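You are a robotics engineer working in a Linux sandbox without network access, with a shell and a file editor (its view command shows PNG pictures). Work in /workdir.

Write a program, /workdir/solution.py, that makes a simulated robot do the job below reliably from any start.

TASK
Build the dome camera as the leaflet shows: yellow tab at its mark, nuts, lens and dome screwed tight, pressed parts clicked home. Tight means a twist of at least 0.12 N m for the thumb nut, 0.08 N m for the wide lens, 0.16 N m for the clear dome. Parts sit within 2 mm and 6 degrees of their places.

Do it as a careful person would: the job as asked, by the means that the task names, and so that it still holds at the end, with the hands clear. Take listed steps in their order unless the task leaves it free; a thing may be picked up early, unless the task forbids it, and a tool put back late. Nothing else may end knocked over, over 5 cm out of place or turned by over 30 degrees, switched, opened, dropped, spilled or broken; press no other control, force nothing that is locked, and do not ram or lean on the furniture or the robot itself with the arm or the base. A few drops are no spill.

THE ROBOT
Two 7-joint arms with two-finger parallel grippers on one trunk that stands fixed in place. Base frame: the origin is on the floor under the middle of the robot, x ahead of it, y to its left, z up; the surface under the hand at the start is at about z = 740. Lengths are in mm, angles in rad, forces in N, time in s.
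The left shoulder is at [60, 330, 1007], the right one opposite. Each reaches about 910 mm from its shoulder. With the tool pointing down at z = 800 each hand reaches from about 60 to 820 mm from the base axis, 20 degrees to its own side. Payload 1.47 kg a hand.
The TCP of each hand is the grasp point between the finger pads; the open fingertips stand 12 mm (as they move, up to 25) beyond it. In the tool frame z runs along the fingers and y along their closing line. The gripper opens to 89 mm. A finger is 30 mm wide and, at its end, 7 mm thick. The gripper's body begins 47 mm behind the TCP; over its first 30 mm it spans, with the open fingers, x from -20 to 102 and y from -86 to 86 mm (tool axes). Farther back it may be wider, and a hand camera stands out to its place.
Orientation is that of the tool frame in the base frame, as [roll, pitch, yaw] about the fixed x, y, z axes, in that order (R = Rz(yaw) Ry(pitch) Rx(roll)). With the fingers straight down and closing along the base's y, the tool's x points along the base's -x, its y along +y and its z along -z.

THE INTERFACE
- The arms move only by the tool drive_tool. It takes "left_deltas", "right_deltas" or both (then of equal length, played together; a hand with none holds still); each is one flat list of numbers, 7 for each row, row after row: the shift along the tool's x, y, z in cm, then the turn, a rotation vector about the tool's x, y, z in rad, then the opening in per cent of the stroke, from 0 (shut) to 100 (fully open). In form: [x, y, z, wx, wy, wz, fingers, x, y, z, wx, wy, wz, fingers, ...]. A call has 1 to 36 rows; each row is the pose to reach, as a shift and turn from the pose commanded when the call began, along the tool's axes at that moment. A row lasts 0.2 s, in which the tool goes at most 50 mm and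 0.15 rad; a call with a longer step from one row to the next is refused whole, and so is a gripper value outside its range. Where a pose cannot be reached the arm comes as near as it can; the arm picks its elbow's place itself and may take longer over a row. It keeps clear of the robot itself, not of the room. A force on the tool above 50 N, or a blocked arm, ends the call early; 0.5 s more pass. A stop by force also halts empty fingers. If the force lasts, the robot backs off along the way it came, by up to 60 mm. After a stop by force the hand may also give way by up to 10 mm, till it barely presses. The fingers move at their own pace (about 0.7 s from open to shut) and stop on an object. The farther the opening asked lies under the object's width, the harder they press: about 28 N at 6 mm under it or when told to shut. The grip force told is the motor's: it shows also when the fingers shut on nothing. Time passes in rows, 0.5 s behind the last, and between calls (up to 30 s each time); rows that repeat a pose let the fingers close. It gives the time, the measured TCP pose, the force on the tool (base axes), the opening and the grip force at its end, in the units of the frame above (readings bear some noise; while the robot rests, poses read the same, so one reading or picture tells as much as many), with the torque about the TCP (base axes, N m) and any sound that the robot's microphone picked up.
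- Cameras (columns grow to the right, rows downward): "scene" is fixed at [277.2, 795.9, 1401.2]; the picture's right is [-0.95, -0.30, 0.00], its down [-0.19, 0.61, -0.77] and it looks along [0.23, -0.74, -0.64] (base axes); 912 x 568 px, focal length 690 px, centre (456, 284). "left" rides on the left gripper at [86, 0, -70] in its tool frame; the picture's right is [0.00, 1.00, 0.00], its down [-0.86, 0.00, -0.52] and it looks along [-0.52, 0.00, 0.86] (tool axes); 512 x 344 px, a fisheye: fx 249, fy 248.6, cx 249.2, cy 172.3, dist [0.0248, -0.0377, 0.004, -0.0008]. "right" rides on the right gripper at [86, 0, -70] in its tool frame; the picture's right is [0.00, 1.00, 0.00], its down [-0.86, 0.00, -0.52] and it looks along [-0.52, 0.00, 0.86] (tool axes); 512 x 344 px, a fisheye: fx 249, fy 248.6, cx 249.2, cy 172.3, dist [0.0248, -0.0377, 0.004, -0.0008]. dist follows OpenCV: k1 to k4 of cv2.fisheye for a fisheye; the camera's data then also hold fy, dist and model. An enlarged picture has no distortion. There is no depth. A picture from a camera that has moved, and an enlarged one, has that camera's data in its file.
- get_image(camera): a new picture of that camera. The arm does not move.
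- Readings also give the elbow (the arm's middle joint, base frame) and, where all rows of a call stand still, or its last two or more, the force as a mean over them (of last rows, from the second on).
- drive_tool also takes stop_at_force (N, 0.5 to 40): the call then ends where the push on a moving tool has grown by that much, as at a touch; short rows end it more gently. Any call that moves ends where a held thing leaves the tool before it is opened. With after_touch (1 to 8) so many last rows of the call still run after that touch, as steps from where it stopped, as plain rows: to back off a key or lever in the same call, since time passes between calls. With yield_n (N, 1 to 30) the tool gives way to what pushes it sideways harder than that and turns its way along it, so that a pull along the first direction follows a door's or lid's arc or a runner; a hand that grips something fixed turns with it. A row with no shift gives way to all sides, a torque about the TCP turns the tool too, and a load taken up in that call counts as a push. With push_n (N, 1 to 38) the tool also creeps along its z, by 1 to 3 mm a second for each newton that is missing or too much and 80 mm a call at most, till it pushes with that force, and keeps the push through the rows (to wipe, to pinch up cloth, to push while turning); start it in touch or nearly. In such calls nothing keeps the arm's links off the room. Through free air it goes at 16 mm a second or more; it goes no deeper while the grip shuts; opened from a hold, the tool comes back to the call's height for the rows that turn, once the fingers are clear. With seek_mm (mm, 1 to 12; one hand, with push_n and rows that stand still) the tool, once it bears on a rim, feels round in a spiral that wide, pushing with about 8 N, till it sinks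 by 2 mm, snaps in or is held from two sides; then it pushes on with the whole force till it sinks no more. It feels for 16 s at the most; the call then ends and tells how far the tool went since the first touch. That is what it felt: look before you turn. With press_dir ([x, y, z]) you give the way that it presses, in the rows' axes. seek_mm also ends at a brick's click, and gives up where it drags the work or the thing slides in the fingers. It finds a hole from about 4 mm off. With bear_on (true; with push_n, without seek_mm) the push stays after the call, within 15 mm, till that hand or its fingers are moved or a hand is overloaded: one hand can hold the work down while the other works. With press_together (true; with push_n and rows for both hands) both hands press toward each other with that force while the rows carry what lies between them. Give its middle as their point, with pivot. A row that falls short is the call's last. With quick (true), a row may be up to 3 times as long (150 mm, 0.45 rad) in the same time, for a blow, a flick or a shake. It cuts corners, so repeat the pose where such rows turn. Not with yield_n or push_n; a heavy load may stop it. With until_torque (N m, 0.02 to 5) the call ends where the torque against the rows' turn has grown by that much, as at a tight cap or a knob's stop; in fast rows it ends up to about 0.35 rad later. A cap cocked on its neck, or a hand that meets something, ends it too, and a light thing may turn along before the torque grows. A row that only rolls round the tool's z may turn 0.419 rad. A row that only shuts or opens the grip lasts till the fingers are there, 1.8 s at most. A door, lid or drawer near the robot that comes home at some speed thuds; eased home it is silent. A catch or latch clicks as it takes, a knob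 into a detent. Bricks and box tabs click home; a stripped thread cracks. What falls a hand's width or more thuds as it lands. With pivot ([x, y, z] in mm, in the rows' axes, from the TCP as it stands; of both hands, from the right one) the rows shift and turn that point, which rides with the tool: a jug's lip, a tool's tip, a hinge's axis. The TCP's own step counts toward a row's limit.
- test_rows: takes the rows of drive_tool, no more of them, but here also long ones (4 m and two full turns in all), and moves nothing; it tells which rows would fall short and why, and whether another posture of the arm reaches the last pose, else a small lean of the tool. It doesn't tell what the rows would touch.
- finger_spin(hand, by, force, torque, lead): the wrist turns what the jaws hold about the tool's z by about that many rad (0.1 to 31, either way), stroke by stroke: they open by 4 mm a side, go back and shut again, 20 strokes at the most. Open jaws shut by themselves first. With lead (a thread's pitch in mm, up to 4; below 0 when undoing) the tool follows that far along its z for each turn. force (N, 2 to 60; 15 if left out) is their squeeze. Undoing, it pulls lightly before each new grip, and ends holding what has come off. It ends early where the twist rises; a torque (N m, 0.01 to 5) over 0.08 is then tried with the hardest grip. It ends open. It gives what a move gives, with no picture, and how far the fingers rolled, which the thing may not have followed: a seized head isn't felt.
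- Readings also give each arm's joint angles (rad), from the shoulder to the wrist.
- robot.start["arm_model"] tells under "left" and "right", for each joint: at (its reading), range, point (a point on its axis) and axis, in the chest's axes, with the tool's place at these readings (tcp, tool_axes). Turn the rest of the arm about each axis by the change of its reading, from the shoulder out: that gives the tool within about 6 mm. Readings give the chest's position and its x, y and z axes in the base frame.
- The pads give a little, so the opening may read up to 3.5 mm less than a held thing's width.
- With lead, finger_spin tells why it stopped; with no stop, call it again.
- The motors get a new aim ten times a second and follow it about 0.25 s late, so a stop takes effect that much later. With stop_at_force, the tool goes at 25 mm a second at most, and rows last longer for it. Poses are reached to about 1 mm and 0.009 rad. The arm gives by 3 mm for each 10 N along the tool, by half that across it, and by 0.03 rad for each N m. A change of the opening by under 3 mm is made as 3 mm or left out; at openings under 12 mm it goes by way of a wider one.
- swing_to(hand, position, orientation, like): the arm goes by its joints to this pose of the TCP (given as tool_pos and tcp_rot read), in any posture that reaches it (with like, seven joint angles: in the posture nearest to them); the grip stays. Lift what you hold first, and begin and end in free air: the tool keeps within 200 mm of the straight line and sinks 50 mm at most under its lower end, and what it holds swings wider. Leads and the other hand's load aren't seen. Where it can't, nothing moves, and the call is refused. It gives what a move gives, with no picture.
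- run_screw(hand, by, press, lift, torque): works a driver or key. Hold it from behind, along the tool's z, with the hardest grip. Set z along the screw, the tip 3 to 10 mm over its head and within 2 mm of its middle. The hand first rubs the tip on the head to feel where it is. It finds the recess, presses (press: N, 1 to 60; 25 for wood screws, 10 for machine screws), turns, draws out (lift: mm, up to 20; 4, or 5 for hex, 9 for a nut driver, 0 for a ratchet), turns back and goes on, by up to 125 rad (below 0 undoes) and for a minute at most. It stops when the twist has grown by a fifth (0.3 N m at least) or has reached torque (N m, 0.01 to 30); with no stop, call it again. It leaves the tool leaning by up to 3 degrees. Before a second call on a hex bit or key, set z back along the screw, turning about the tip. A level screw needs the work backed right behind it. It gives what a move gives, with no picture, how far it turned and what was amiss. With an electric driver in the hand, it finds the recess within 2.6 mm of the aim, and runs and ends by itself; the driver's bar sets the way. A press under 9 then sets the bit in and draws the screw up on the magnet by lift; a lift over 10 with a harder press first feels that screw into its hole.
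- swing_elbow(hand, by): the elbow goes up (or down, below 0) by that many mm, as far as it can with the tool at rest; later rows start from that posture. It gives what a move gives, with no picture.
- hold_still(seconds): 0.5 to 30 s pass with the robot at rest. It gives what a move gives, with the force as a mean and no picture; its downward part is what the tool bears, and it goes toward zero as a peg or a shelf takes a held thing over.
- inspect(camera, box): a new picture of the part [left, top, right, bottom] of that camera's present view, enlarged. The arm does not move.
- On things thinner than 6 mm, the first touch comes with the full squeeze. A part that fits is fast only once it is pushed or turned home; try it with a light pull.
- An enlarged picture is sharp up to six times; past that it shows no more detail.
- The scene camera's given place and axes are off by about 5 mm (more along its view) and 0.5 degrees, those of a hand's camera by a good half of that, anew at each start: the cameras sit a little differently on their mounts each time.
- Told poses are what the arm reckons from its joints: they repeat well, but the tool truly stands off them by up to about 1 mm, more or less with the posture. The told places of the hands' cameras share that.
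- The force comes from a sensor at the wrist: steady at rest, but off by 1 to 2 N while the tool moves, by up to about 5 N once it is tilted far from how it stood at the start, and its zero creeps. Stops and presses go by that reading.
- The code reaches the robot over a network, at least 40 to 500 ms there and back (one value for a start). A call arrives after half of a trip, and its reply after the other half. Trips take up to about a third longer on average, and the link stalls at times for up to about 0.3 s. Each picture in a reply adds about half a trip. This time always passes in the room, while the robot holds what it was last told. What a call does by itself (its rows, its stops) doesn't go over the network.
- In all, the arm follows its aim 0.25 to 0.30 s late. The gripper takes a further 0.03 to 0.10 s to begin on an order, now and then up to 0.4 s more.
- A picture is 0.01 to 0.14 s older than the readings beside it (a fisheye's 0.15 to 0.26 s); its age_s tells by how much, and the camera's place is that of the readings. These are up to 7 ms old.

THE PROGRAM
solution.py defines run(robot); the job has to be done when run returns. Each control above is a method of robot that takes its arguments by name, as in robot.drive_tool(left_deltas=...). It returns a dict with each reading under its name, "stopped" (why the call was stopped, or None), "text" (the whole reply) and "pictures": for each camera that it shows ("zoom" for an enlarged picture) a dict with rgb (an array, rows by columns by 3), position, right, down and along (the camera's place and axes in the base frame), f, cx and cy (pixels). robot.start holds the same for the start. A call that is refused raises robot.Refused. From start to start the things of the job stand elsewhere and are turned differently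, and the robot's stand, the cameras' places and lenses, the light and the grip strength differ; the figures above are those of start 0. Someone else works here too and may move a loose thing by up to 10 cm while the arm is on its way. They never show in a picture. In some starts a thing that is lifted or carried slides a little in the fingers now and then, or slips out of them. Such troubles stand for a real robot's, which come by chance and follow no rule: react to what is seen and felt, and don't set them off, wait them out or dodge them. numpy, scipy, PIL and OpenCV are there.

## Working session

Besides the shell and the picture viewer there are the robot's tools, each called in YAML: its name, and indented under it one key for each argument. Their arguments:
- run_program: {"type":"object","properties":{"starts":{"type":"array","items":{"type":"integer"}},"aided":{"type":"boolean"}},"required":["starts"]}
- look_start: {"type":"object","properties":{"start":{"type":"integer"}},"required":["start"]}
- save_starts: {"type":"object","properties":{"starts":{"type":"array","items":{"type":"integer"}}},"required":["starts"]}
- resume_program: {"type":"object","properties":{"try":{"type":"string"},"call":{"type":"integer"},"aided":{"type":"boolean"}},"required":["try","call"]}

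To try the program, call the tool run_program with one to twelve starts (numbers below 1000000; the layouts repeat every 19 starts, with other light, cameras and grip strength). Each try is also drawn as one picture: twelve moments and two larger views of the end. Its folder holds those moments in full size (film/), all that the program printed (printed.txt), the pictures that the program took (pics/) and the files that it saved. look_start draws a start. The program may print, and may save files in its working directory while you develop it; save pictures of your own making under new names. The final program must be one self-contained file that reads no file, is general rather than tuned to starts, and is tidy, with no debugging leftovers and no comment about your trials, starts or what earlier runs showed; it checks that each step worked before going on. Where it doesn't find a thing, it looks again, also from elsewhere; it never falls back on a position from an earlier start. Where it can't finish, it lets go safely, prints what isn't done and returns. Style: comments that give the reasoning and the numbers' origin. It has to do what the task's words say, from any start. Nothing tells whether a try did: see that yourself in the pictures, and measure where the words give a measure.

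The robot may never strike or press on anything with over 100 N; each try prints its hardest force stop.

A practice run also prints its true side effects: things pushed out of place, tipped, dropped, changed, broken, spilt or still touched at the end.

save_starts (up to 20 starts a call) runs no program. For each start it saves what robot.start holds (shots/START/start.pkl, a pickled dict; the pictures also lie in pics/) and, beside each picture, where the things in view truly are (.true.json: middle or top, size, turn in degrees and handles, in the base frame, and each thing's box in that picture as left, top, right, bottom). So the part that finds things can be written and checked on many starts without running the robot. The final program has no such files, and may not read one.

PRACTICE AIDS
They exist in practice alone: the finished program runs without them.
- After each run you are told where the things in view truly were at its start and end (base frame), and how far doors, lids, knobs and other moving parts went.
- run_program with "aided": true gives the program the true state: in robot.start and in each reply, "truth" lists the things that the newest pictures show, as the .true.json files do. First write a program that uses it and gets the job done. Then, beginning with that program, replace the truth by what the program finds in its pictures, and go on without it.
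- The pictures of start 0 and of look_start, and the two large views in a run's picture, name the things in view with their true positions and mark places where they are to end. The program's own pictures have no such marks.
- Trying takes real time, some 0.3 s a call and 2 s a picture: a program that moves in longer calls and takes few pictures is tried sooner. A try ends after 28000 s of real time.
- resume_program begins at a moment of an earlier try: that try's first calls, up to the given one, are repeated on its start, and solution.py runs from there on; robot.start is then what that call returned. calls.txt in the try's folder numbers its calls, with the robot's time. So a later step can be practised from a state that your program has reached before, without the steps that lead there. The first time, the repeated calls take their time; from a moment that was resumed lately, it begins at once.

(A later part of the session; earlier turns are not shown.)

```bash
cd /workdir && cat src/c_shapes.py
```

```text
# ----------------------------------------------------------------------------------------------
# The kit. Sizes in mm, measured in enlarged pictures of the parts; z counts from a part's foot.
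# ----------------------------------------------------------------------------------------------
class Paint(namedtuple("Paint", "tint spread")):
    """A colour as the logarithms of red over green, of blue over green and of the brightness."""

    def likeness(self, tints):
        return 1 / (1 + (((tints - np.float32(self.tint)) / np.float32(self.spread)) ** 2).sum(-1) ** 2)


# Read from pictures of the bench. The table's and the trays' paints take in their shadows too.
RED = Paint((0.59, -0.06, 4.92), (0.22, 0.2, 1.2))
BLUE = Paint((-0.28, 0.2, 4.68), (0.14, 0.13, 0.9))
WHITE = Paint((-0.02, 0.02, 5.35), (0.16, 0.16, 0.55))
CREAM = Paint((0.02, -0.08, 5.35), (0.16, 0.12, 0.35))
GREY = Paint((0.0, 0.04, 4.7), (0.22, 0.14, 0.45))
SLATE = Paint((-0.01, 0.03, 4.3), (0.2, 0.14, 0.35))
BLACK = Paint((0.05, 0.03, 3.85), (0.4, 0.18, 0.6))
CLEAR = Paint((0.08, 0.02, 4.95), (0.25, 0.13, 0.4))
GOLD = Paint((0.21, -0.8, 4.9), (0.2, 0.42, 0.7))
ORANGE = Paint((0.57, -0.5, 4.85), (0.25, 0.25, 0.6))
GREEN = Paint((-0.26, -0.16, 4.5), (0.24, 0.2, 0.8))
ROYAL = Paint((-0.32, 0.48, 4.8), (0.25, 0.2, 0.6))
GROUND = (RED, BLUE)


def rectangle(x, y, half_x, half_y):
    return [(x - half_x, y - half_y), (x + half_x, y - half_y), (x + half_x, y + half_y), (x - half_x, y + half_y)]


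def arc(radius, degrees):
    return [radius * level(angle)[:2] for angle in np.radians(degrees)]


def circle(x, y, z, radius, count=16):
    return np.array([(x, y, z) + radius * level(a) for a in np.arange(count) * math.tau / count])


def patch(x, y, z, half_x, half_y):
    return np.array([(x + half_x * u, y + half_y * v, z) for u in (-1, -0.5, 0, 0.5, 1) for v in (-1, 0, 1)])


class Kind:
    """A kind of part in one of its postures, with what tells it from the others.

    body: (radius, top) or (radius, top, x, y) drums that take in the whole part.
    zones: (inner radius, outer radius, z, paints) of rings on its upper side.
    marks: (points, paint) of patches that show which way it is turned.
    part: the same part in the posture in which it is built in, if this is another one.
    """

    def __init__(self, name, shape, body, zones, marks=(), count=1, part=None):
        self.name, self.shape, self.zones, self.marks, self.count = name, shape, zones, marks, count
        self.body = [(*drum, 0, 0)[:4] for drum in body]
        self.radius = max(radius + math.hypot(x, y) for radius, _, x, y in self.body)
        self.height = max(drum[1] for drum in self.body)
        self.part = part or self

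    def drums(self, pose, margin=0.0):
        return [Drum(pose * Pose((x, y, 0)), radius + margin, -margin, top + margin) for radius, top, x, y in self.body]


NEAR, FAR = (-80, 80), (110, 250)
STUDS = [(0.0, 37.5), (-29.55, -23.1), (29.55, -23.1)]
STUD_TOP = 24.5
WHITE_SOCKET, ORANGE_SOCKET, SLOT = (-31.2, 16.9), (31.2, 16.9), (0, -35.5)

BASE = Kind(
    "base",
    Shape([Rim(55.46, 3.3, NEAR, -1), Rim(51.8, 9.85, (130, 230), -1), Rim(50.22, 9.7, (125, 235), 1),
           *polygon([(0, -46.3), (-6.1, -35.8), (6.1, -35.8)], 3.5),
           *[Rim(1.57, STUD_TOP, at=s) for s in STUDS], *[Flanks(2.4, 16, 23, at=s) for s in STUDS]]),
    [(56, 4), (52, 10), *[(2.4, STUD_TOP, *s) for s in STUDS]],
    [(0, 30, 3.5, [WHITE]), (30, 55, 3.5, [WHITE, GREY])], [(circle(0, -39.3, 3.5, 2), ORANGE)])
SLEEVE = Kind(
    "spacer sleeve", Shape([Rim(6.41, 10.35), Rim(2.84, 9.7, FAR, 1), Rim(6.58, -0.1, (-60, 60))]),
    [(6.5, 10.5)], [(3.8, 5.4, 10.4, [CREAM]), (0, 1.6, 9, [GREY, SLATE, BLACK, *GROUND])], count=3)
BOARD = Kind(
    "board",
    Shape([Rim(47.37, 1.72), *[Rim(3.07, 1.93, at=s) for s in STUDS], Rim(15.85, 29.57, FAR), Rim(13.17, 25.8, FAR, -1),
           Rim(8.35, 6.97, FAR, -1, WHITE_SOCKET), Rim(9.17, 6.95, FAR, 0, ORANGE_SOCKET)], [(0, 0, 16.5, 1.6, 25)]),
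    [(47.5, 2), (16, 29.6), (8.4, 7, *WHITE_SOCKET), (9.2, 7, *ORANGE_SOCKET), *[(6, 7, x, SLOT[1]) for x in (-8, 0, 8)]],
    [(24, 45, 1.7, [GREEN]), (0, 11, 26, [WHITE])],
    [(circle(*ORANGE_SOCKET, 7, 8.4), ORANGE), (circle(*WHITE_SOCKET, 7, 7.4), WHITE)])
NUT = Kind(
    "thumb nut", Shape([Rim(2.9, 11.2, sign=1), Rim(7.5, 10.85, FAR), Rim(7.8, 3.0, (-60, 60))]),
    [(7.6, 11.5)], [(4, 6.8, 11.5, [GOLD])], count=3)
# The card has a label on each face. It is built in on its edge and comes lying flat, with that edge to +y.
CARD = Kind(
    "radio card",
    Shape([*polygon(rectangle(0, 0, 10.85, 2.8), 13.1),
           *[Line((-6, y, z), (6, y, z), (0, 0, out), -1) for y in (-3.3, 3.3) for z, out in ((5.3, -1), (11.2, 1))],
           *[Line((-8, 3 * s, -0.4), (8, 3 * s, -0.4), (0, s, 0)) for s in (-1, 1)]],
          [(x, 0, 3.1, 0, 12.9) for x in (-7.5, -3.75, 0, 3.75, 7.5)]),
    [(4.5, 14, x, 0) for x in (-7.5, 0, 7.5)], [(0, 2.5, 13.8, [ROYAL])],
    [(patch(0, 0, 13.8, 9, 1.2), ROYAL), (patch(0, 0, 0, 6, 1.5)[:, [0, 2, 1]] + (0, -3.3, 9), WHITE)])
FLAT_CARD = Kind(
    "radio card",
    Shape([*polygon(rectangle(0, -2.04, 7.87, 2.91), 6.6, -1), *polygon(rectangle(0, -0.1, 10.85, 6.78), 6.1),
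           *polygon(rectangle(0, 0, 10.85, 6.97), 0.3)], [(-4, 0, 6.6, 0, 6), (4, 0, 6.6, 0, 6)]),
    [(8.5, 6.6, x, 0) for x in (-4.4, 4.4)], [(0, 8, 6.5, [WHITE, ROYAL])],
    [(patch(0, -2, 6.6, 6, 1.5), WHITE), (patch(0, 4, 6.3, 8, 1.2), ROYAL)], part=CARD)
CAPSULE = Kind(
    "drying capsule",
    Shape([Rim(6.82, 12.6, FAR), Rim(6.83, 12.45, NEAR, -1), Rim(7.2, 0.25, (-60, 60)), Flanks(6.9, 3, 11)]),
    [(7, 13)], [(0, 6, 12.6, [ORANGE])])
MICROPHONE = Kind(
    "microphone", Shape([Rim(4.53, 13.43, sign=1), Rim(5.39, 13.26, FAR), Rim(5.94, 0.26, (-60, 60))]),
    [(5.9, 13.5)], [(0, 2.2, 13.4, [SLATE]), (2.2, 3.4, 13.4, [SLATE]), (4.6, 5.6, 13.4, [WHITE, GREY])])
MODULE = Kind(
    "night module",
    Shape([Rim(12.55, 0, (-50, 50)), Rim(12.47, 7.96, NEAR, 1), Rim(5.36, 19.93, at=(0, 5)),
           Rim(5.9, 19.9, FAR, at=(0, 5)), Rim(6.8, 19, (125, 235), 1, (0, -3.7)),
           *[Line((6.95 * s, -3, 18.8), (6.95 * s, 3, 18.8), (s, 0, 0)) for s in (-1, 1)],
           *polygon([*arc(12, (186.3, 200, 213.6)), *arc(13.75, (213.6, 200, 186.3))], 8.63)],
          [(0, -3, 7, 9, 18.5), (0, 3, 7, 9, 18.5)]),
    [(12.5, 8), (7, 19, 0, -3), (7, 20, 0, 3.5)], [(0, 10, 9, [BLACK, SLATE])],
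    [(np.array([(x, y, 8.6) for x, y in arc(12.9, (190, 195, 200, 205, 210))]), GOLD)])
IR_RING = Kind(
    "infrared ring",
    Shape([Rim(22.36, 1.38, (-110, 110)), Rim(16.53, 0.95, NEAR, 1), Rim(16.94, 7.92, NEAR), Rim(11.4, 14.77, NEAR),
           Rim(12.72, 13.73, FAR)], [(0, 0, 13, 0, 13)]),
    [(22.4, 3), (17, 8), (13, 15)], [(12, 15.5, 9, [BLACK, SLATE]), (18, 21.8, 1.5, [GREY, WHITE])])
LENS = Kind(
    "wide lens",
    Shape([Rim(14.8, 11.1, FAR, 1), Rim(14.98, -0.2, (-60, 60), 1), Rim(11.39, 12.45), Flanks(14.92, 1, 10, 1)]),
    [(15, 13)], [(0, 11, 11, [BLACK]), (11, 14, 11, [BLACK])])
SEAL = Kind(
    "light seal", Shape([Rim(18.31, 9.34), Rim(15.46, 9.17), Rim(18.4, -0.25, NEAR, 1)]),
    [(18.4, 10)], [(15.8, 18, 9.4, [GREY, SLATE]), (0, 10, 5, GROUND)])
HOUSING = Kind(
    "housing", Shape([Rim(55.54, 0, (-35, 35)), Rim(55.52, 25.48, (-120, 120)), Rim(25.13, 39.97, (-60, 60), 1)]),
    [(55.5, 26), (42, 30), (27.2, 41)], [(31, 53, 28, [WHITE]), (0, 15, 41, [BLACK, *GROUND])])
LINER = Kind(
    "dome liner", Shape([Rim(19.49, 22.36), Rim(26.22, 0.5, (-50, 50), 1), Rim(20.96, 23.0, (140, 220), 1)]),
    [(26.5, 14), (23, 24)], [(21, 24.5, 18, [BLACK, SLATE]), (0, 8, 12, [BLACK, *GROUND])])
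DOME = Kind(
    "clear dome", Shape([Rim(29.59, 0, NEAR), Rim(27.38, 9.08), Rim(29.34, 9.0, FAR)]),
    [(29.6, 9), (27.5, 32), (20, 46)], [(27.6, 29.2, 8, [CLEAR]), (10, 22, 9, GROUND)])
PARTS = [SLEEVE, BOARD, NUT, CARD, CAPSULE, MICROPHONE, MODULE, IR_RING, LENS, SEAL, HOUSING, LINER, DOME]
POSTURES = [*PARTS, FLAT_CARD]

# The work as it looks with the board on (15 mm up) and with the housing on (4 mm up).
DECK = Kind(
    "base with its board",
    Shape([Rim(55.46, 3.3, (-60, 60), -1), Rim(47.37, 16.72), Rim(15.85, 44.57, FAR),
           Rim(8.35, 21.97, FAR, -1, WHITE_SOCKET), Rim(9.17, 21.95, FAR, 0, ORANGE_SOCKET),
           *polygon(rectangle(*SLOT, 13.35, 5.95), 22), *polygon(rectangle(*SLOT, 11.95, 4.7), 22, 1)],
          [(0, 0, 16.5, 16.6, 40)]),
    [(56, 4), (52, 10), (47.5, 17), (16, 44.6)], [(26, 45, 16.7, [GREEN]), (50, 55, 6, [WHITE, GREY])],
    [(circle(*ORANGE_SOCKET, 22, 8.4), ORANGE), (circle(*WHITE_SOCKET, 22, 7.4), WHITE)])
SHELL = Kind(
    "base with its housing",
    Shape([Rim(55.54, 4, (-35, 35)), Rim(55.52, 29.48, (-120, 120)), Rim(25.13, 43.97, (-60, 60), 1)]),
    [(55.5, 30), (42, 34), (27.2, 45)], [(31, 53, 32, [WHITE])])
```

```bash
cd /workdir && cat src/d_hand.py
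```

```text
# ----------------------------------------------------------------------------------------------
# A hand with its camera
# ----------------------------------------------------------------------------------------------
STROKE = 88.7
DOWN = np.diag([-1.0, 1.0, -1.0])
MOUNT = Pose((86, 0, -70), turn((-0.4256, -0.4256, 1.528)))


class Trouble(Exception):
    """A step did not go as it has to."""


def tip_depth(gap):
    """How far the fingertips stand beyond the TCP: they swing on links 55 mm long."""
    return math.sqrt(55 ** 2 - (gap / 2 - 9) ** 2) - 29.6


def finger_edges(gap, all_of_them=True):
    """The fingers' outline in the tool frame, as the hand's own camera sees it against the table."""
    edges, tip = [], tip_depth(gap)
    for side in (-1, 1):
        def edge(a, b, out):
            ends = [(x, side * (gap / 2 + y), tip + z) for x, y, z in (a, b)]
            edges.append(Line(*ends, (0, side * out[0], out[1]), 1))

        edge((-9.5, 0, 0.06), (10.5, 0, 0.06), (-1, 0))
        edge((-14.82, 0, -6), (-14.82, 0, -31), (-1, 0))
        edge((15.55, 6.99, -4), (15.55, 6.99, -12), (1, 0))
        if all_of_them:
            edge((15.59, 3, -1.06), (15.59, 6, -1.06), (0, 1))
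        if all_of_them and gap < 70:
            edge((7.45, 10.5, -9.99), (7.45, 13, -9.99), (0, 1))
            edge((7.45, 13.98, -16), (7.45, 13.98, -25), (1, 0))
    return Shape(edges)


def finger_boxes(tool, gap, margin=0.0):
    """The room that the fingers take: a plate with the pad and, from 10 mm up, a rib behind it."""
    boxes, tip = [], tip_depth(gap)
    for side in (-1, 1):
        for half, thick, end in ((15.5, 7, tip), (8, 14, tip - 10)):
            low, high = sorted((side * (gap / 2 - margin), side * (gap / 2 + thick + margin)))
            boxes.append(Box(tool, (-half - margin, low, -47), (half + margin, high, end + margin)))
    return boxes


def hand_points(gap):
    """Points on the fingers, and on the gripper's body, its camera and the wrist (tool frame)."""
    tip, half = tip_depth(gap), max(60, 42 + gap / 2)
    fingers = [(x, side * (gap / 2 + y), tip - z) for side in (-1, 1)
               for xs, ys, zs in ((np.linspace(-15.5, 15.5, 7), (0, 7), (0, 7, 16, 30)), ((-8, 0, 8), (14,), (10, 20, 32)))
               for x in xs for y in ys for z in zs]
    body = [*[(x, y, z) for x in (-22, 22) for y in np.linspace(-half, half, 7) for z in (-47, -77)],
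            *[(-58, y, z) for y in (-18, 18) for z in (-85, -122)],
            *[(x, y, z) for x in (45, 75, 105) for y in (-25, 25) for z in (-47, -100)],
            *np.concatenate([circle(0, 0, z, 48, 8) for z in (-120, -200, -280)])]
    return np.array(fingers), np.array(body)


def tool_axes(yaw, tilt=0.0):
    """Fingers down. At yaw 0 the camera is on the robot's side; a tilt swings the tips away from it."""
    return turn(yaw * UP) @ turn((0, -tilt, 0)) @ DOWN


def yaw_of(tool):
    return wrap(heading(tool.axes[:, 1]) - math.pi / 2)


class Link:
    """Passes calls on to the robot, keeps the newest readings and counts the clicks that it hears."""

    def __init__(self, robot):
        self.robot, self.reading, self.clicks = robot, robot.start, 0

    def call(self, name, **arguments):
        try:
            reply = getattr(self.robot, name)(**arguments)
        except self.robot.Refused as refusal:
            raise Trouble(f"a move was refused: {refusal}") from refusal
        self.clicks += bool(re.search(r"^heard:.*(snap|click)", reply["text"], re.MULTILINE))
        if "left_tool_pos" in reply:
            self.reading = reply
        return reply


class Arm:
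    """An arm's joints, by the robot's own model. The trunk stands upright, so the chest's axes are the base's."""

    def __init__(self, model, chest):
        self.zero, self.limits = np.array(model["at"]), np.array(model["range"]).T
        self.points, self.axes = np.add(model["point"], chest), unit(np.array(model["axis"]))
        self.home = Pose(np.add(model["tcp"], chest), Rotation.from_matrix(np.transpose(model["tool_axes"])).as_matrix())

    def tool(self, joints):
        pose = Pose()
        for point, axis, change in zip(self.points, self.axes, joints - self.zero):
            spin = turn(change * axis)
            pose = pose * Pose(point - spin @ point, spin)
        return pose * self.home

    def posture(self, tool, wrist):
        """The joint angles for a pose with the elbow up: upper arm and forearm (joints 3 and 5) rolled the least."""
        def misses(joints):
            miss = tool.inverse() * self.tool(joints)
            return np.r_[miss.at, 300 * turn_of(miss.axes), 2 * joints[2], 0.5 * joints[4]]

        guess = [self.axes[0, 2] * heading(tool.at - self.points[0]), 0.2, 0, 1.3, 0, 1.1, wrist]
        return np.clip(least_squares(misses, guess).x, *self.limits)


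class Hand:
    def __init__(self, link, side):
        self.link, self.side = link, side
        self.outward = 1 if side == "left" else -1
        self.arm = Arm(link.reading["arm_model"][side], link.reading["chest position"])
        self.shoulder = self.arm.points[0]
        self.optics = {key: link.reading["pictures"][side][key] for key in ("f", "fy", "cx", "cy", "dist")}
        self.mount = MOUNT
        self.opening = STROKE
        self.load = None

    def read(self, name):
        return np.array(self.link.reading[f"{self.side}_{name}"], float)

    @property
    def pose(self):
        return Pose(self.read("tool_pos"), Rotation.from_euler("xyz", self.read("tcp_rot")).as_matrix())

    @property
    def gap(self):
        return float(self.read("finger_gap"))

    def holds(self, width):
        """The pads give, so the opening reads up to 3.5 mm less than a held thing's width."""
        return max(1.2, width - 4.5) < self.gap < width + 2

    def twist(self, point):
        """The torque (N m) on the tool about the upright line through a point."""
        return self.read("torque")[2] + np.cross((self.pose.at - point) / 1000, self.read("ft_force"))[2]

    def azimuth(self, point):
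        return heading(np.asarray(point) - self.shoulder)

    @property
    def wrist(self):
        """The last joint's angle; it ends at +-3.05 rad, where the camera passes under the forearm."""
        return float(self.read("joint angles")[6])

    def wrist_at(self, tool):
        """About how the last joint stands at a pose, if the elbow is at its highest."""
        return wrap(self.outward * (yaw_of(tool) - self.azimuth(tool.at)) + math.pi)

    @property
    def slouch(self):
        """How far the last joint is turned to make up for an elbow that has wandered to one side."""
        return wrap(self.wrist - self.wrist_at(self.pose))

    def straighten(self):
        """Rows let the elbow wander till a joint meets its end. This swings it back, if the hand is empty."""
        pose, joints = self.pose, self.read("joint angles")
        posture = self.arm.posture(pose, self.wrist - self.slouch)
        if self.load or np.abs(posture - joints).max() < 0.45:
            return
        # The tool strays from its place meanwhile, farthest halfway; if that is far, it is first lifted by as much.
        stray = np.linalg.norm(self.arm.tool((joints + posture) / 2).at - pose.at)
        if stray > 6:
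            self.go(pose.shifted(stray * UP))
        with contextlib.suppress(Trouble):
            self.link.call("swing_to", hand=self.side, position=self.read("tool_pos").tolist(),
                           orientation=self.read("tcp_rot").tolist(), like=posture.tolist())
        if stray > 6:
            self.go(pose)

    def effort(self, tool):
        """How ill a pose suits this arm: 0 at ease, about 100 at the end of its reach or of its wrist's turn."""
        out, along = level(self.azimuth(tool.at)), tool.axes[:, 2]
        # By the arm's model the wrist's middle lies 287 mm behind the TCP and 76 mm aside, and it gets
        # at most 649 mm from the shoulder.
        wrist = tool.at - 287 * along - 76 * unit(out - (out @ along) * along)
        askew = along[:2] - max(0.0, along @ out) * out[:2]
        excess = ((np.linalg.norm(wrist - self.shoulder) - 600) / 5, (abs(self.wrist_at(tool)) - 2.5) / 0.07,
                  np.linalg.norm(askew) / 0.15, (-self.outward * tool.at[1] - 120) / 10)
        return float((np.maximum(excess, 0) ** 2).sum())

    def hanging(self, x, y, z):
        """A pose with the fingers down and the camera on the robot's side, as far as the wrist allows."""
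        return Pose((x, y, z), tool_axes(self.outward * max(0.0, self.outward * self.azimuth((x, y, z)) + 0.15)))

    def drive(self, poses, **options):
        """Plays rows through these poses; tells why the call ended early, if it did."""
        back, rows = self.pose.inverse(), []
        for pose in poses:
            step = back * pose
            rows += [*(step.at / 10), *turn_of(step.axes), 100 * min(1.0, self.opening / STROKE)]
        return self.link.call("drive_tool", **{f"{self.side}_deltas": [float(v) for v in rows]}, **options)["stopped"]

    def line(self, target, pace=45.0, start=None):
        """Poses along the straight way to a target, within a row's limits."""
        start = start or self.pose
        twist = turn_of(target.axes @ start.axes.T)
        count = max(1, math.ceil(max(np.linalg.norm(target.at - start.at) / pace, np.linalg.norm(twist) / 0.14)))
        return [Pose(start.at + (target.at - start.at) * s, turn(twist * s) @ start.axes)
                for s in np.arange(1, count + 1) / count]

    def go(self, target, pace=45.0, **options):
        return self.drive([*self.line(target, pace), target], **options)

    def is_at(self, target, within=2.5):
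        miss = self.pose.inverse() * target
        return np.linalg.norm(miss.at) < within and np.linalg.norm(turn_of(miss.axes)) < 0.03

    def settle_at(self, target, within=0.3):
        """Comes closer to a pose than one move does. The joints stick, so each try starts 2 mm above it."""
        for _ in range(3):
            if apart(self.pose.at, target.at) > within:
                self.drive([target.shifted(2 * UP), target, target])

    def lower(self, target, pace, enough=1.5, back=UP):
        """Goes down (against `back`) to a pose unless it meets something; tells how far short it stays."""
        # The force reads up to 2 N off in motion, so a stop that comes early is tried once more.
        for force in (4, 6):
            way = np.linalg.norm(target.at - self.pose.at)
            self.go(target, max(pace, way / 34), stop_at_force=force)
            short = (self.pose.at - target.at) @ back
            if short < enough:
                break
        return short

    def push(self, force):
        """The shift that presses straight down with a force: the arm gives 0.5 mm for each N, partly outward."""
        return -0.5 * force * (UP + 0.3 * level(self.azimuth(self.pose.at)))

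    def press(self, home, silent):
        """Presses down, harder step by step, and eases off; tells if the part under the fingertips went home.

        A part is home when it clicks, and a silent one when it bears 12 N with the tool at the height of `home`.
        The task's push fits take up to 45 N, and the robot stops at 50 N.
        """
        clicks, zero, pushed = self.link.clicks, self.read("ft_force"), np.zeros(3)
        self.lower(home.shifted(-3 * UP), 1.2, 7)
        for _ in range(18):
            force = self.read("ft_force") - zero
            done = self.link.clicks > clicks or (silent and force[2] > 12 and self.pose.at[2] < home.at[2] + 1.8)
            if done or force[2] > 46:
                break
            # Giving way to the side keeps the light work from sliding off under the push.
            step = self.push(0.9 * min(7.0, 47.5 - force[2])) + 0.2 * force * (1, 1, 0)
            stopped = self.drive([self.pose.shifted(share * step) for share in (0.5, 1, 1)])
            pushed = np.zeros(3) if stopped else pushed + step
        self.drive([self.pose.shifted(-share * pushed) for share in (0.5, 1, 1)])
        return done

    def travel(self, target, height, pace=45.0):
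        """Up to a height, across (turning the way that the wrist allows) and down; tells if it got there."""
        tries = 0
        for _ in range(8):
            start = self.pose
            way = apart(start.at, target.at)
            # The elbow finds a new place on a long way, so the wrist first keeps well off its ends.
            room = 3.0 - min(0.8, way / 300)
            wanted = self.wrist_at(target) + self.slouch
            # A row's turn counts from the call's start, so a call stays under half a turn.
            swing = wrap(self.azimuth(target.at) - self.azimuth(start.at))
            whole = swing + self.outward * (wanted - self.wrist)
            spin = np.clip(swing + self.outward * (np.clip(wanted, -room, room) - self.wrist), -2.9, 2.9)
            last = abs(spin - whole) < 1e-6
            if not last and way < 3 and abs(spin) < 0.02:
                break
            lean = turn_of(start.axes.T @ turn(-whole * UP) @ target.axes)
            first, second = (np.array([*p.at[:2], max(height, p.at[2])]) for p in (start, target))
            count = math.ceil(max(np.linalg.norm(second - first) / pace, (abs(spin) + np.linalg.norm(lean)) / 0.14, 1))
            across = [Pose(first + s * (second - first), turn(s * spin * UP) @ start.axes @ turn(s * lean))
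                      for s in np.arange(count + 1) / count]
            poses = [*self.line(across[0], 0.6 * pace), *across[1:], across[-1]]
            if last:
                poses += [*self.line(target, 0.6 * pace, across[-1]), target]
            stopped = self.drive(poses[:36])
            if stopped:
                raise Trouble(f"the {self.side} hand was stopped on its way: {stopped}")
            tries += last and len(poses) <= 36
            if self.is_at(target) or tries == 2:
                break
        return self.is_at(target)

    def set_gap(self, opening):
        self.opening = opening
        self.drive([self.pose])

    def pixel(self, points):
        """Where points lie in the camera's whole (fisheye) picture."""
        q = (self.pose * self.mount).inner(points)
        off = np.arctan2(np.linalg.norm(q[..., :2], axis=-1, keepdims=True), q[..., 2:])
        off = off * np.polyval([*self.optics["dist"][::-1], 1], off ** 2)
        return unit(q[..., :2]) * off * (self.optics["f"], self.optics["fy"]) + (self.optics["cx"], self.optics["cy"])

    def picture(self, box):
        return self.link.call("inspect", camera=self.side, box=[int(v) for v in box])["pictures"]["zoom"]

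    def view(self, box):
        picture = self.picture(box)
        # The picture tells the hand's axes to one more digit than the readings do.
        axes = np.column_stack([picture[key] for key in ("right", "down", "along")]) @ MOUNT.axes.T
        tool = Pose(self.pose.at, Rotation.from_matrix(axes).as_matrix())
        view = View(picture, tool * self.mount, finger_boxes(tool, self.gap, 1.0))
        view.tool = tool
        return view

    def look(self, point, radius):
        """An enlarged picture of what lies within `radius` of a point."""
        middle = self.pixel(point)
        half = np.clip(self.optics["f"] * math.atan2(radius, np.linalg.norm((self.pose * self.mount).at - point)), 42, 171)
        middle = np.clip(middle, half, np.array([512, 344]) - half)
        return self.view([*(middle - half), *(middle + half)])

    def calibrate(self):
        """Finds how the camera truly sits (some mm off its told place) from the hand's own fingers."""
        views = []
        for gap, half in ((STROKE, 135), (60, 100), (30, 65)):
            self.opening = gap
            self.drive([self.pose] * 5)
            box = (249 - half, min(230 - half, 344 - 2 * half), 249 + half, min(230 + half, 344))
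            views.append((View(self.picture(box), MOUNT), self.gap))
        mount, support = mount_from_fingers(views)
        if support > 0.55:
            self.mount = mount


def mount_from_fingers(views):
    slack = (4, 4, 4, 0.004, 0.004, 0.004)
    fit = settle([(view, finger_edges(gap, False)) for view, gap in views], Pose(), slack, (5, 4, 2.5, 1.5))
    fit = settle([(view, finger_edges(gap)) for view, gap in views], fit.pose, slack, (1.2, 0.8, 0.5), Pose())
    return fit.pose.inverse() * MOUNT, fit.support
```

```bash
cd /workdir && cat src/e_find.py src/f_bench.py
```

```text
# ----------------------------------------------------------------------------------------------
# Finding the trays, the leaflet and the parts
# ----------------------------------------------------------------------------------------------
TABLE, TRAY_FLOOR, TRAY_RIM, TRAY_WALL = 740.0, 748.0, 757.0, 10.0
LEAFLET_LEAN = math.radians(27)
Thing = namedtuple("Thing", "kind pose score")


def tints_of(rgb):
    """A picture's colours as paints. The table and the trays show the local light, which is taken out."""
    logs = np.log(cv2.GaussianBlur(rgb, (0, 0), 0.7).astype(np.float32) + 12)
    tints = np.stack([logs[..., 0] - logs[..., 1], logs[..., 2] - logs[..., 1], logs.mean(-1)], -1)
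    small = tints[::4, ::4]
    red = (small[..., 0] > 0.35) & (abs(small[..., 1]) < 0.25)
    blue = (small[..., 0] < -0.12) & (small[..., 1] > 0.08)
    weight = (red | blue).astype(np.float32)[..., None]
    light = (small - np.where(red[..., None], RED.tint, BLUE.tint)).astype(np.float32) * weight
    light = cv2.GaussianBlur(light, (0, 0), 12) / (cv2.GaussianBlur(weight, (0, 0), 12)[..., None] + 1e-3)
    return tints - cv2.resize(light, tints.shape[1::-1])


def plane(x_range, y_range, z, pace=1.0):
    x, y = np.meshgrid(np.arange(*x_range, pace), np.arange(*y_range, pace), indexing="ij")
    return np.stack([x, y, np.full_like(x, z)], -1)


def ring_kernel(inner, outer):
    half = math.ceil(outer)
    radius = np.hypot(*np.mgrid[-half:half + 1, -half:half + 1])
    kernel = np.clip(np.minimum(radius - inner if inner else 1, outer - radius) + 0.5, 0, 1)
    return (kernel / kernel.sum()).astype(np.float32)


class Palette:
    """Tells how much places in a picture look like given paints."""

    def __init__(self, view):
        self.view, self.tints, self.maps = view.behind([]), tints_of(view.rgb), {}

    def likeness(self, points, paints):
        for paint in paints:
            if paint not in self.maps:
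                self.maps[paint] = paint.likeness(self.tints)
        pixels = np.atleast_2d(self.view.project(points))
        pixels = pixels.reshape(len(pixels), -1, 2).astype(np.float32)
        found = [cv2.remap(self.maps[paint], pixels, None, cv2.INTER_LINEAR) for paint in paints]
        return np.max(found, 0).reshape(np.shape(points)[:-1])

    def turned(self, kind, pose):
        """The part turned to where its marks show best, and how well they do."""
        poses = [Pose.upright(pose.at, yaw) for yaw in np.radians(np.arange(0, 360, 2))]
        merit = np.mean([self.likeness(np.array([p.outer(points) for p in poses]), [paint]).mean(1)
                         for points, paint in kind.marks], 0)
        best = np.argmax(np.roll(merit, 2) + merit + np.roll(merit, -2))
        return poses[best], merit[best]

    def clear_around(self, kind, pose):
        """The share of bare ground in a band just outside the part's outline."""
        span = kind.radius + kind.height + 5
        cells = plane((-span, span), (-span, span), 0, span / 30).reshape(-1, 3) + pose.at
        inner, outer = (np.any([d.hides(self.view.eye, cells) for d in kind.drums(pose, m)], 0) for m in (1.2, 3.5))
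        band = cells[outer & ~inner & self.view.sees(cells)]
        return self.likeness(band, GROUND).mean() if len(band) else 0.0

    def spots(self, kinds):
        """Places, between the table's and a tray's height, where a kind's rings of colour show."""
        middle = self.view.on_level(np.array(self.view.rgb.shape[1::-1]) / 2, TABLE)
        cells = plane((-200, 200), (-200, 200), (TABLE + TRAY_FLOOR) / 2) + (*middle[:2], 0)
        seen = self.view.sees(cells).astype(np.float32)

        def share(inner, outer, z, paints):
            kernel = ring_kernel(inner, outer)
            shown = seen * self.view.holds(self.view.project(cells + z * UP))
            found, whole = (cv2.filter2D(a, -1, kernel, borderType=cv2.BORDER_CONSTANT)
                            for a in (shown * self.likeness(cells + z * UP, paints), shown))
            return np.maximum(found, 0) / np.maximum(whole, 0.8)

        for kind in kinds:
            # Seen at a slant, the part's flank reaches out by up to a third of its height.
            edge = kind.radius + 0.3 * kind.height + 1
            colours = np.prod([share(*zone) for zone in kind.zones], 0) ** (1 / len(kind.zones))
            score = colours * share(edge, edge + 3, kind.height / 2, GROUND)
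            for _ in range(kind.count + 2):
                row, column = np.unravel_index(score.argmax(), score.shape)
                if score[row, column] < 0.33:
                    break
                yield kind, cells[row, column], colours[row, column]
                cv2.circle(score, (int(column), int(row)), int(1.8 * kind.radius), 0, -1)

    def things(self, kinds, floor):
        """Candidates for these kinds, scored by their colours, their size and their outline."""
        view = self.view
        for kind, spot, score in self.spots(kinds):
            top = kind.zones[0][2] * UP
            pose = Pose(view.on_level(view.project(spot + top), floor(spot) + top[2]) - top)
            if kind.marks:
                pose, merit = self.turned(kind, pose)
                score *= min(1.0, 0.4 + merit)
            pose = slide_onto(view, kind.shape, pose, 1.5 + 0.15 * kind.radius)
            fit = settle([(view, kind.shape)], pose, (3, 3, 0.3, 1e-3, 1e-3, 0.1 if kind.marks else 1e-3), (1.5, 0.8))
            yield Thing(kind, fit.pose, score * self.clear_around(kind, fit.pose) * math.sqrt(fit.support))


def choose(candidates, counts):
    """The best candidates that do not overlap, up to so many of each part. True ones score 0.3 to 0.95."""
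    def votes(thing):
        """A wrong kind has a wrong height, so pictures from different sides disagree on its place."""
        agreeing = sorted(t.score for t in candidates if t.kind is thing.kind and apart(t.pose.at, thing.pose.at) < 3)
        return thing.score + 0.5 * sum(agreeing[-3:-1])

    chosen = []
    for thing in sorted((t for t in candidates if t.score > 0.25), key=votes, reverse=True):
        part = thing.kind.part
        if (sum(t.kind.part is part for t in chosen) < counts[part]
                and all(apart(t.pose.at, thing.pose.at) > t.kind.radius + thing.kind.radius - 6 for t in chosen)):
            chosen.append(thing)
    return chosen


class Ground:
    """Where a set of pictures shows the bare trays and the bare table."""

    def __init__(self, views):
        self.views, self.masks = views, []
        for view in views:
            tints = tints_of(view.rgb)
            self.masks.append({paint: (paint.likeness(tints) > 0.5).astype(np.uint8) for paint in GROUND})

    def shows(self, cells, paint):
        found = np.zeros(cells.shape[:2], bool)
        for view, masks in zip(self.views, self.masks):
            found |= cv2.remap(masks[paint], view.project(cells).astype(np.float32), None, cv2.INTER_NEAREST) > 0
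        return found

    @staticmethod
    def patches(mask, cells, least_area, width):
        """The points of each large patch in a mask, less its holes and all that is narrower than `width`."""
        pace = np.linalg.norm(cells[1, 0] - cells[0, 0])
        mask = mask.astype(np.uint8)
        cv2.drawContours(mask, cv2.findContours(mask, cv2.RETR_EXTERNAL, cv2.CHAIN_APPROX_SIMPLE)[0], -1, 1, -1)
        mask = cv2.morphologyEx(mask, cv2.MORPH_OPEN, np.ones((int(width / pace) | 1,) * 2, np.uint8))
        count, labels = cv2.connectedComponents(mask)
        return [cells[labels == i] for i in range(1, count) if (labels == i).sum() * pace ** 2 > least_area]

    def trays(self):
        """A tray is red in some picture, and none shows the table through its rim or its foot."""
        cells = plane((200, 900), (-700, 700), TRAY_RIM, 2.0)
        mask = self.shows(cells, RED) & ~self.shows(cells, BLUE) & ~self.shows(cells - (TRAY_RIM - TABLE) * UP, BLUE)
        trays = []
        for points in self.patches(mask, cells, 150 ** 2, 60):
            middle, size, angle = cv2.minAreaRect(points[:, :2].astype(np.float32))
            half = np.array(size) / 2
            trays.append(Box(Pose.upright((*middle, 0), math.radians(angle)), (*-half, TABLE), (*half, TRAY_RIM)))
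        return trays

    def leaflet(self):
        """The leaflet, as a slab that leans back from the straight front edge of a wide patch of paper."""
        cells = plane((550, 950), (-600, 600), TABLE, 2.0)
        seen = np.any([view.sees(cells) for view in self.views], 0)
        for points in self.patches(seen & ~self.shows(cells, RED) & ~self.shows(cells, BLUE), cells, 250 * 20, 16):
            ys = np.unique(points[:, 1])
            xs = np.array([points[points[:, 1] == y, 0].min() for y in ys])
            lines = [np.polyfit(ys[[i, i + 60]], xs[[i, i + 60]], 1) for i in range(0, len(ys) - 60, 5)]
            edge = max((np.flatnonzero(np.abs(np.polyval(line, ys) - xs) < 4) for line in lines), key=len, default=[])
            if len(edge) > 100:
                slope, x = np.polyfit(ys[edge], xs[edge], 1)
                foot = Pose.upright((x, 0, TABLE), -math.atan(slope)) * Pose((0, 0, 0), turn((0, LEAFLET_LEAN, 0)))
                return [Box(foot, (0, ys[edge[0]] - 15, 0), (150, ys[edge[-1]] + 15, 320))]
        return []

    def table(self):
        """The outline of the table, as far as it is in the pictures."""
        cells = plane((150, 950), (-750, 750), TABLE, 5.0)
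        patches = self.patches(self.shows(cells, RED) | self.shows(cells, BLUE), cells, 150 ** 2, 25)
        if not patches:
            raise Trouble("the table is not to be seen")
        return cv2.convexHull(np.concatenate(patches)[:, :2].astype(np.float32))


def tray_walls(tray):
    for axis in (0, 1):
        for end in (tray.low[axis], tray.high[axis] - TRAY_WALL):
            low, high = list(tray.low), list(tray.high)
            low[axis], high[axis] = end, end + TRAY_WALL
            yield Box(tray.pose, low, high)


# ----------------------------------------------------------------------------------------------
# How each part is held, where it goes and how it is fastened
# ----------------------------------------------------------------------------------------------
TURNS = np.arange(24) * math.tau / 24
SPARE = 8.0  # the jaws open this much wider than a part
Grip = namedtuple("Grip", "width held toll")  # held: the part's pose in the tool frame


def grip_at(width, point, yaw=0.0, tilt=0.0, offset=0.0):
    """The grip that puts a point of the part between the fingertips, `offset` mm from their middle."""
    axes = tool_axes(yaw, tilt)
    held = Pose(point - axes @ (offset, 0, tip_depth(width)), axes).inverse()
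    return Grip(width, held, (offset / 8) ** 2 + 10 * abs(tilt))


def grips_of(width, tips, yaws=(0.0,)):
    """Grips with the fingertips so high over a part's foot: off their middle near a wall, leaning to reach far."""
    return [grip_at(width, max(tips, 1.5 + 7.5 * tilt) * UP, yaw, tilt, offset) for yaw in yaws
            for tilt, offset in ((0, 0), (0, -8), (0, 8), (0, -12), (0, 12), (0.2, 8), (0.35, 8))]


ENDS = (-math.pi / 2, math.pi / 2)
GRIPS = {
    SLEEVE: grips_of(13, 4.5), BOARD: grips_of(32, 14, TURNS), NUT: grips_of(15, 2.5),
    FLAT_CARD: grips_of(21.7, 1.5, ENDS), CARD: grips_of(21.7, 7.5, ENDS), CAPSULE: grips_of(14, 7),
    MICROPHONE: grips_of(11.8, 7), MODULE: grips_of(14, 11, ENDS), IR_RING: grips_of(25.6, 9.5),
    LENS: grips_of(30, 4.5), HOUSING: grips_of(54.3, 34.5), LINER: grips_of(53, 5), DOME: grips_of(59, 2),
    # The seal squashes, so one corner of the fingers takes it by the upper half of its wall.
    SEAL: [grip_at(2.4, np.array([0, y, 5.3]), 0, -math.pi / 4, -15.5) for y in (-17, 17)],
    # The base is wider than the jaws open: they take two of its studs, or later the board's column.
    BASE: [grip_at(apart(a, b) + 4.8, np.array([*np.add(a, b) / 2, 16.5]), heading(np.subtract(a, b)) + math.pi / 2)
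           for a in STUDS for b in STUDS if a != b],
    DECK: [grip_at(32, 36 * UP, yaw) for yaw in TURNS],
}
# Taken at a slant of 55 degrees, the flat card can be tipped by 78 degrees, from where it falls on its edge.
TIPPING_GRIP = grip_at(21.7, np.array([0, -2.55, 1.3]), -math.pi / 2, math.radians(-55), -15.5)
TIPPED = Pose((0, 6.95, 0), turn((math.radians(-78), 0, 0))) * Pose((0, -6.95, 0))
STOOD = Pose.upright((0, 10.2, 0), math.pi)

# A push fit: the fingertips, so far apart, press on the part so high over its foot. A silent one has no catch.
Push = namedtuple("Push", "gap z silent", defaults=(False,))
# How the other hand keeps the work from turning: its shut fingertips come from above, or else from the side, to a
# radius and a height, and bear on it with a lean and a force.
Hold = namedtuple("Hold", "radius z lean force sideways", defaults=(False,))
# A thread. The fingers turn it with their tips at height z and `offset` mm off its axis, in about so many strokes,
# till the twist reaches `snug`. They then tighten it to `tight`, a third or more over the task's figure, in steps
# of up to `pace` rad, which add at most about as much twist as that.
Thread = namedtuple("Thread", "width z offset strokes snug tight pace hold")
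NUT_THREAD = Thread(15, 23.6, 9, 18, 0.06, 0.16, 0.35, Hold(29.5, 25.5, 0.52, 12))
# The lens would turn the infrared ring along, so that one is held, by the edge of its flange.
LENS_THREAD = Thread(30, 59, 0, 9, 0.05, 0.125, 0.35, Hold(22.4, 46.9, 0.79, 16, True))
DOME_THREAD = Thread(59, 44, 0, 9, 0.075, 0.23, 0.16, Hold(41, 37, 0.79, 18))
# Heights are those of the part's foot over the base's: it ends at `seat`, stands at `entry` if it misses its
# way in, and sinks to `rest` under a light push.
Step = namedtuple("Step", "kind seat entry rest fastening", defaults=(None,))
STEPS = [
    *[Step(SLEEVE, (*stud, 4.6), STUD_TOP, 7) for stud in STUDS],
    Step(BOARD, (0, 0, 15), STUD_TOP, 15),
    *[Step(NUT, (*stud, 16.7), STUD_TOP, 22, NUT_THREAD) for stud in STUDS],
    Step(CARD, (0, -35.8, 16.7), 22, 17.3, Push(0, 14)),
    Step(CAPSULE, (*ORANGE_SOCKET, 17), 22, 17.5, Push(0, 12.8, True)),
    Step(MICROPHONE, (*WHITE_SOCKET, 17), 22, 17.5, Push(0, 13.5)),
    Step(MODULE, (0, 0, 41), 44.6, 41.7, Push(0, 20.2)),
    Step(IR_RING, (0, 0, 45), 62, 46, Push(28, 8)),
    Step(LENS, (0, 0, 53.5), 61, 56, LENS_THREAD),
    Step(SEAL, (0, 0, 53), 66, 60.5, Push(33, 9.5, True)),
    Step(HOUSING, (0, 0, 4), 10, 5, Push(58, 32)),
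    Step(LINER, (0, 0, 41), 45, 42, Push(36, 23, True)),
    Step(DOME, (0, 0, 37), 46, 43, DOME_THREAD),
]


# ----------------------------------------------------------------------------------------------
# What stands where, and which grip has room
# ----------------------------------------------------------------------------------------------
Plan = namedtuple("Plan", "cost hand grip thing start goal")


class Bench:
    def __init__(self):
        self.trays, self.leaflet, self.table = [], [], None
        self.loose, self.work = [], None
        self.fitted, self.finished = [], []  # the steps whose parts are on the work, and are also fastened
        self.failures = []

    @property
    def stage(self):
        kinds = [step.kind for step in self.fitted]
        return SHELL if HOUSING in kinds else DECK if BOARD in kinds else BASE

    def floor(self, point):
        in_tray = any(tray.distance(np.array([*point[:2], TRAY_FLOOR])) < -5 for tray in self.trays)
        return TRAY_FLOOR if in_tray else TABLE

    def learn(self, views):
        """Takes all places from a set of pictures; gives the kinds that are wanted but not found."""
        ground = Ground(views)
        self.trays, self.leaflet, self.table = ground.trays(), ground.leaflet(), ground.table()
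        counts = {kind: kind.count - sum(step.kind is kind for step in self.fitted) for kind in [*PARTS, self.stage]}
        kinds = [kind for kind in [*POSTURES, self.stage] if counts[kind.part]]
        things = choose([thing for view in views for thing in Palette(view).things(kinds, self.floor)], counts)
        self.loose = [thing for thing in things if thing.kind is not self.stage]
        self.work = next((thing.pose for thing in things if thing.kind is self.stage), None)
        return [kind for kind in counts if sum(thing.kind.part is kind for thing in things) < counts[kind]]

    def forget(self, thing):
        self.loose = [other for other in self.loose if other is not thing]

    @contextlib.contextmanager
    def leaving_out(self, thing):
        loose = self.loose
        self.forget(thing)
        yield
        self.loose = loose

    def work_shape(self):
        """The work's outline, with the small parts on it as things that hide some of it."""
        bulk = [(x + step.seat[0], y + step.seat[1], radius - 0.1, step.seat[2], step.seat[2] + top)
                for step in self.fitted if step.kind not in (BOARD, HOUSING) for radius, top, x, y in step.kind.body]
        # Once the nuts are down, they show best how the board is turned.
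        nuts = [rim._replace(z=rim.z + step.seat[2], at=step.seat[:2]) for rim in NUT.shape.edges[:2]
                for step in self.finished if step.kind is NUT and self.stage is DECK]
        return Shape([*self.stage.shape.edges, *nuts], [*self.stage.shape.bulk, *bulk])

    def solids(self, without=None):
        """All that stands on the table, but for the leaflet and one thing."""
        solids = [wall for tray in self.trays for wall in tray_walls(tray)]
        solids += [drum for thing in self.loose if thing is not without for drum in thing.kind.drums(thing.pose)]
        if self.work and not (without and without.kind is self.stage):
            solids += BASE.drums(self.work)
            solids += [drum for step in self.fitted for drum in step.kind.drums(self.work * Pose(step.seat))]
        return solids

    def top_along(self, start, end, radius):
        """The height of the tallest thing within a radius of a straight way."""
        way = np.linspace(start, end, 40)
        tops = [max(map(self.floor, way))]
        for solid in self.solids():
            way[:, 2] = top = solid.pose.at[2] + np.ravel(solid.high)[-1]
            if solid.distance(way).min() < radius:
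                tops.append(top)
        return max(tops)

    def off_leaflet(self, tool):
        """The pose, drawn back from the leaflet as far as the hand needs to turn round (its body is 135 mm long)."""
        for slab in self.leaflet:
            lack = 145 - slab.distance(tool.at + 47 * UP)
            if lack > 0:
                tool = tool.shifted(-lack / math.cos(LEAFLET_LEAN) * level(slab.pose.yaw))
        return tool

    def crowding(self, tools, gap, solids):
        """For each pose, how much the fingers lack of 6 mm of room, and the hand's body of 16 mm."""
        fingers, body = hand_points(gap)
        points = np.array([tool.outer(np.r_[fingers, body]) for tool in tools])
        wanted = np.r_[np.full(len(fingers), 6.0), np.full(len(body), 16.0)]
        near = [solid for solid in solids if solid.distance(tools[0].at) < 220]
        return sum((np.maximum(wanted - solid.distance(points), 0).max(1) ** 2 for solid in [*near, *self.leaflet]),
                   np.zeros(len(tools)))

    def costs(self, hand, grip, poses, solids):
        """What speaks against holding a part at each of some poses, those that have failed before included."""
        tools = [pose * grip.held.inverse() for pose in poses]
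        failed = [sum(side == hand.side and apart(tool.at, old.at) < 20 and abs(wrap(yaw_of(tool) - yaw_of(old))) < 0.5
                      for side, old in self.failures) for tool in tools]
        return self.crowding(tools, grip.width + SPARE, solids) + [hand.effort(t) for t in tools] + 25 * np.array(failed)

    def plan(self, thing, goals, hands, grips):
        """The best hand and grip to take a thing to one of some poses. A round thing counts as turned any way."""
        starts = [thing.pose] if thing.kind.marks else [Pose.upright(thing.pose.at, yaw) for yaw in TURNS]
        solids, plans = self.solids(thing), []
        for hand in hands:
            for grip in grips:
                first, second = (self.costs(hand, grip, poses, solids) for poses in (starts, goals))
                wrists = [[hand.wrist_at(pose * grip.held.inverse()) for pose in poses] for poses in (starts, goals)]
                # Of ways that are equally good, that with the least turning is the quickest.
                cost = first[:, None] + second + 0.3 * np.abs(np.subtract.outer(*wrists)) + grip.toll
                i, j = np.unravel_index(cost.argmin(), cost.shape)
                plans.append(Plan(cost[i, j], hand, grip, thing, starts[i], goals[j]))
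        return min(plans, key=lambda plan: plan.cost)

    def unease(self, spots, thing, hands):
        """What speaks against places for a thing: too little room, the leaflet, or a long reach for either hand."""
        points = spots * (1, 1, 0) + (TRAY_FLOOR + 1) * UP
        room = np.min([solid.distance(points) for solid in self.solids(thing)]
                      + [[cv2.pointPolygonTest(self.table, (x, y), True) for x, y, _ in spots]], 0) - thing.kind.radius
        lacks = [(30 - room) / 3, *[(np.linalg.norm((spots - hand.shoulder)[:, :2], axis=1) - 630) / 5 for hand in hands],
                 *[(120 - slab.distance(points)) / 5 for slab in self.leaflet]]
        return (np.maximum(lacks, 0) ** 2).sum(0)

    def free_spots(self, thing, hands, within=math.inf):
        """Places for a thing that both hands reach, the best and then the nearest first."""
        spots = plane((350, 640), (-400, 401), TABLE, 10.0).reshape(-1, 3)
        ways = np.linalg.norm(spots - thing.pose.at, axis=1)
        order = np.argsort(self.unease(spots, thing, hands) + 0.01 * ways)
        return [np.array([*spot[:2], self.floor(spot)]) for spot in spots[order[ways[order] < within][:300]]]
```

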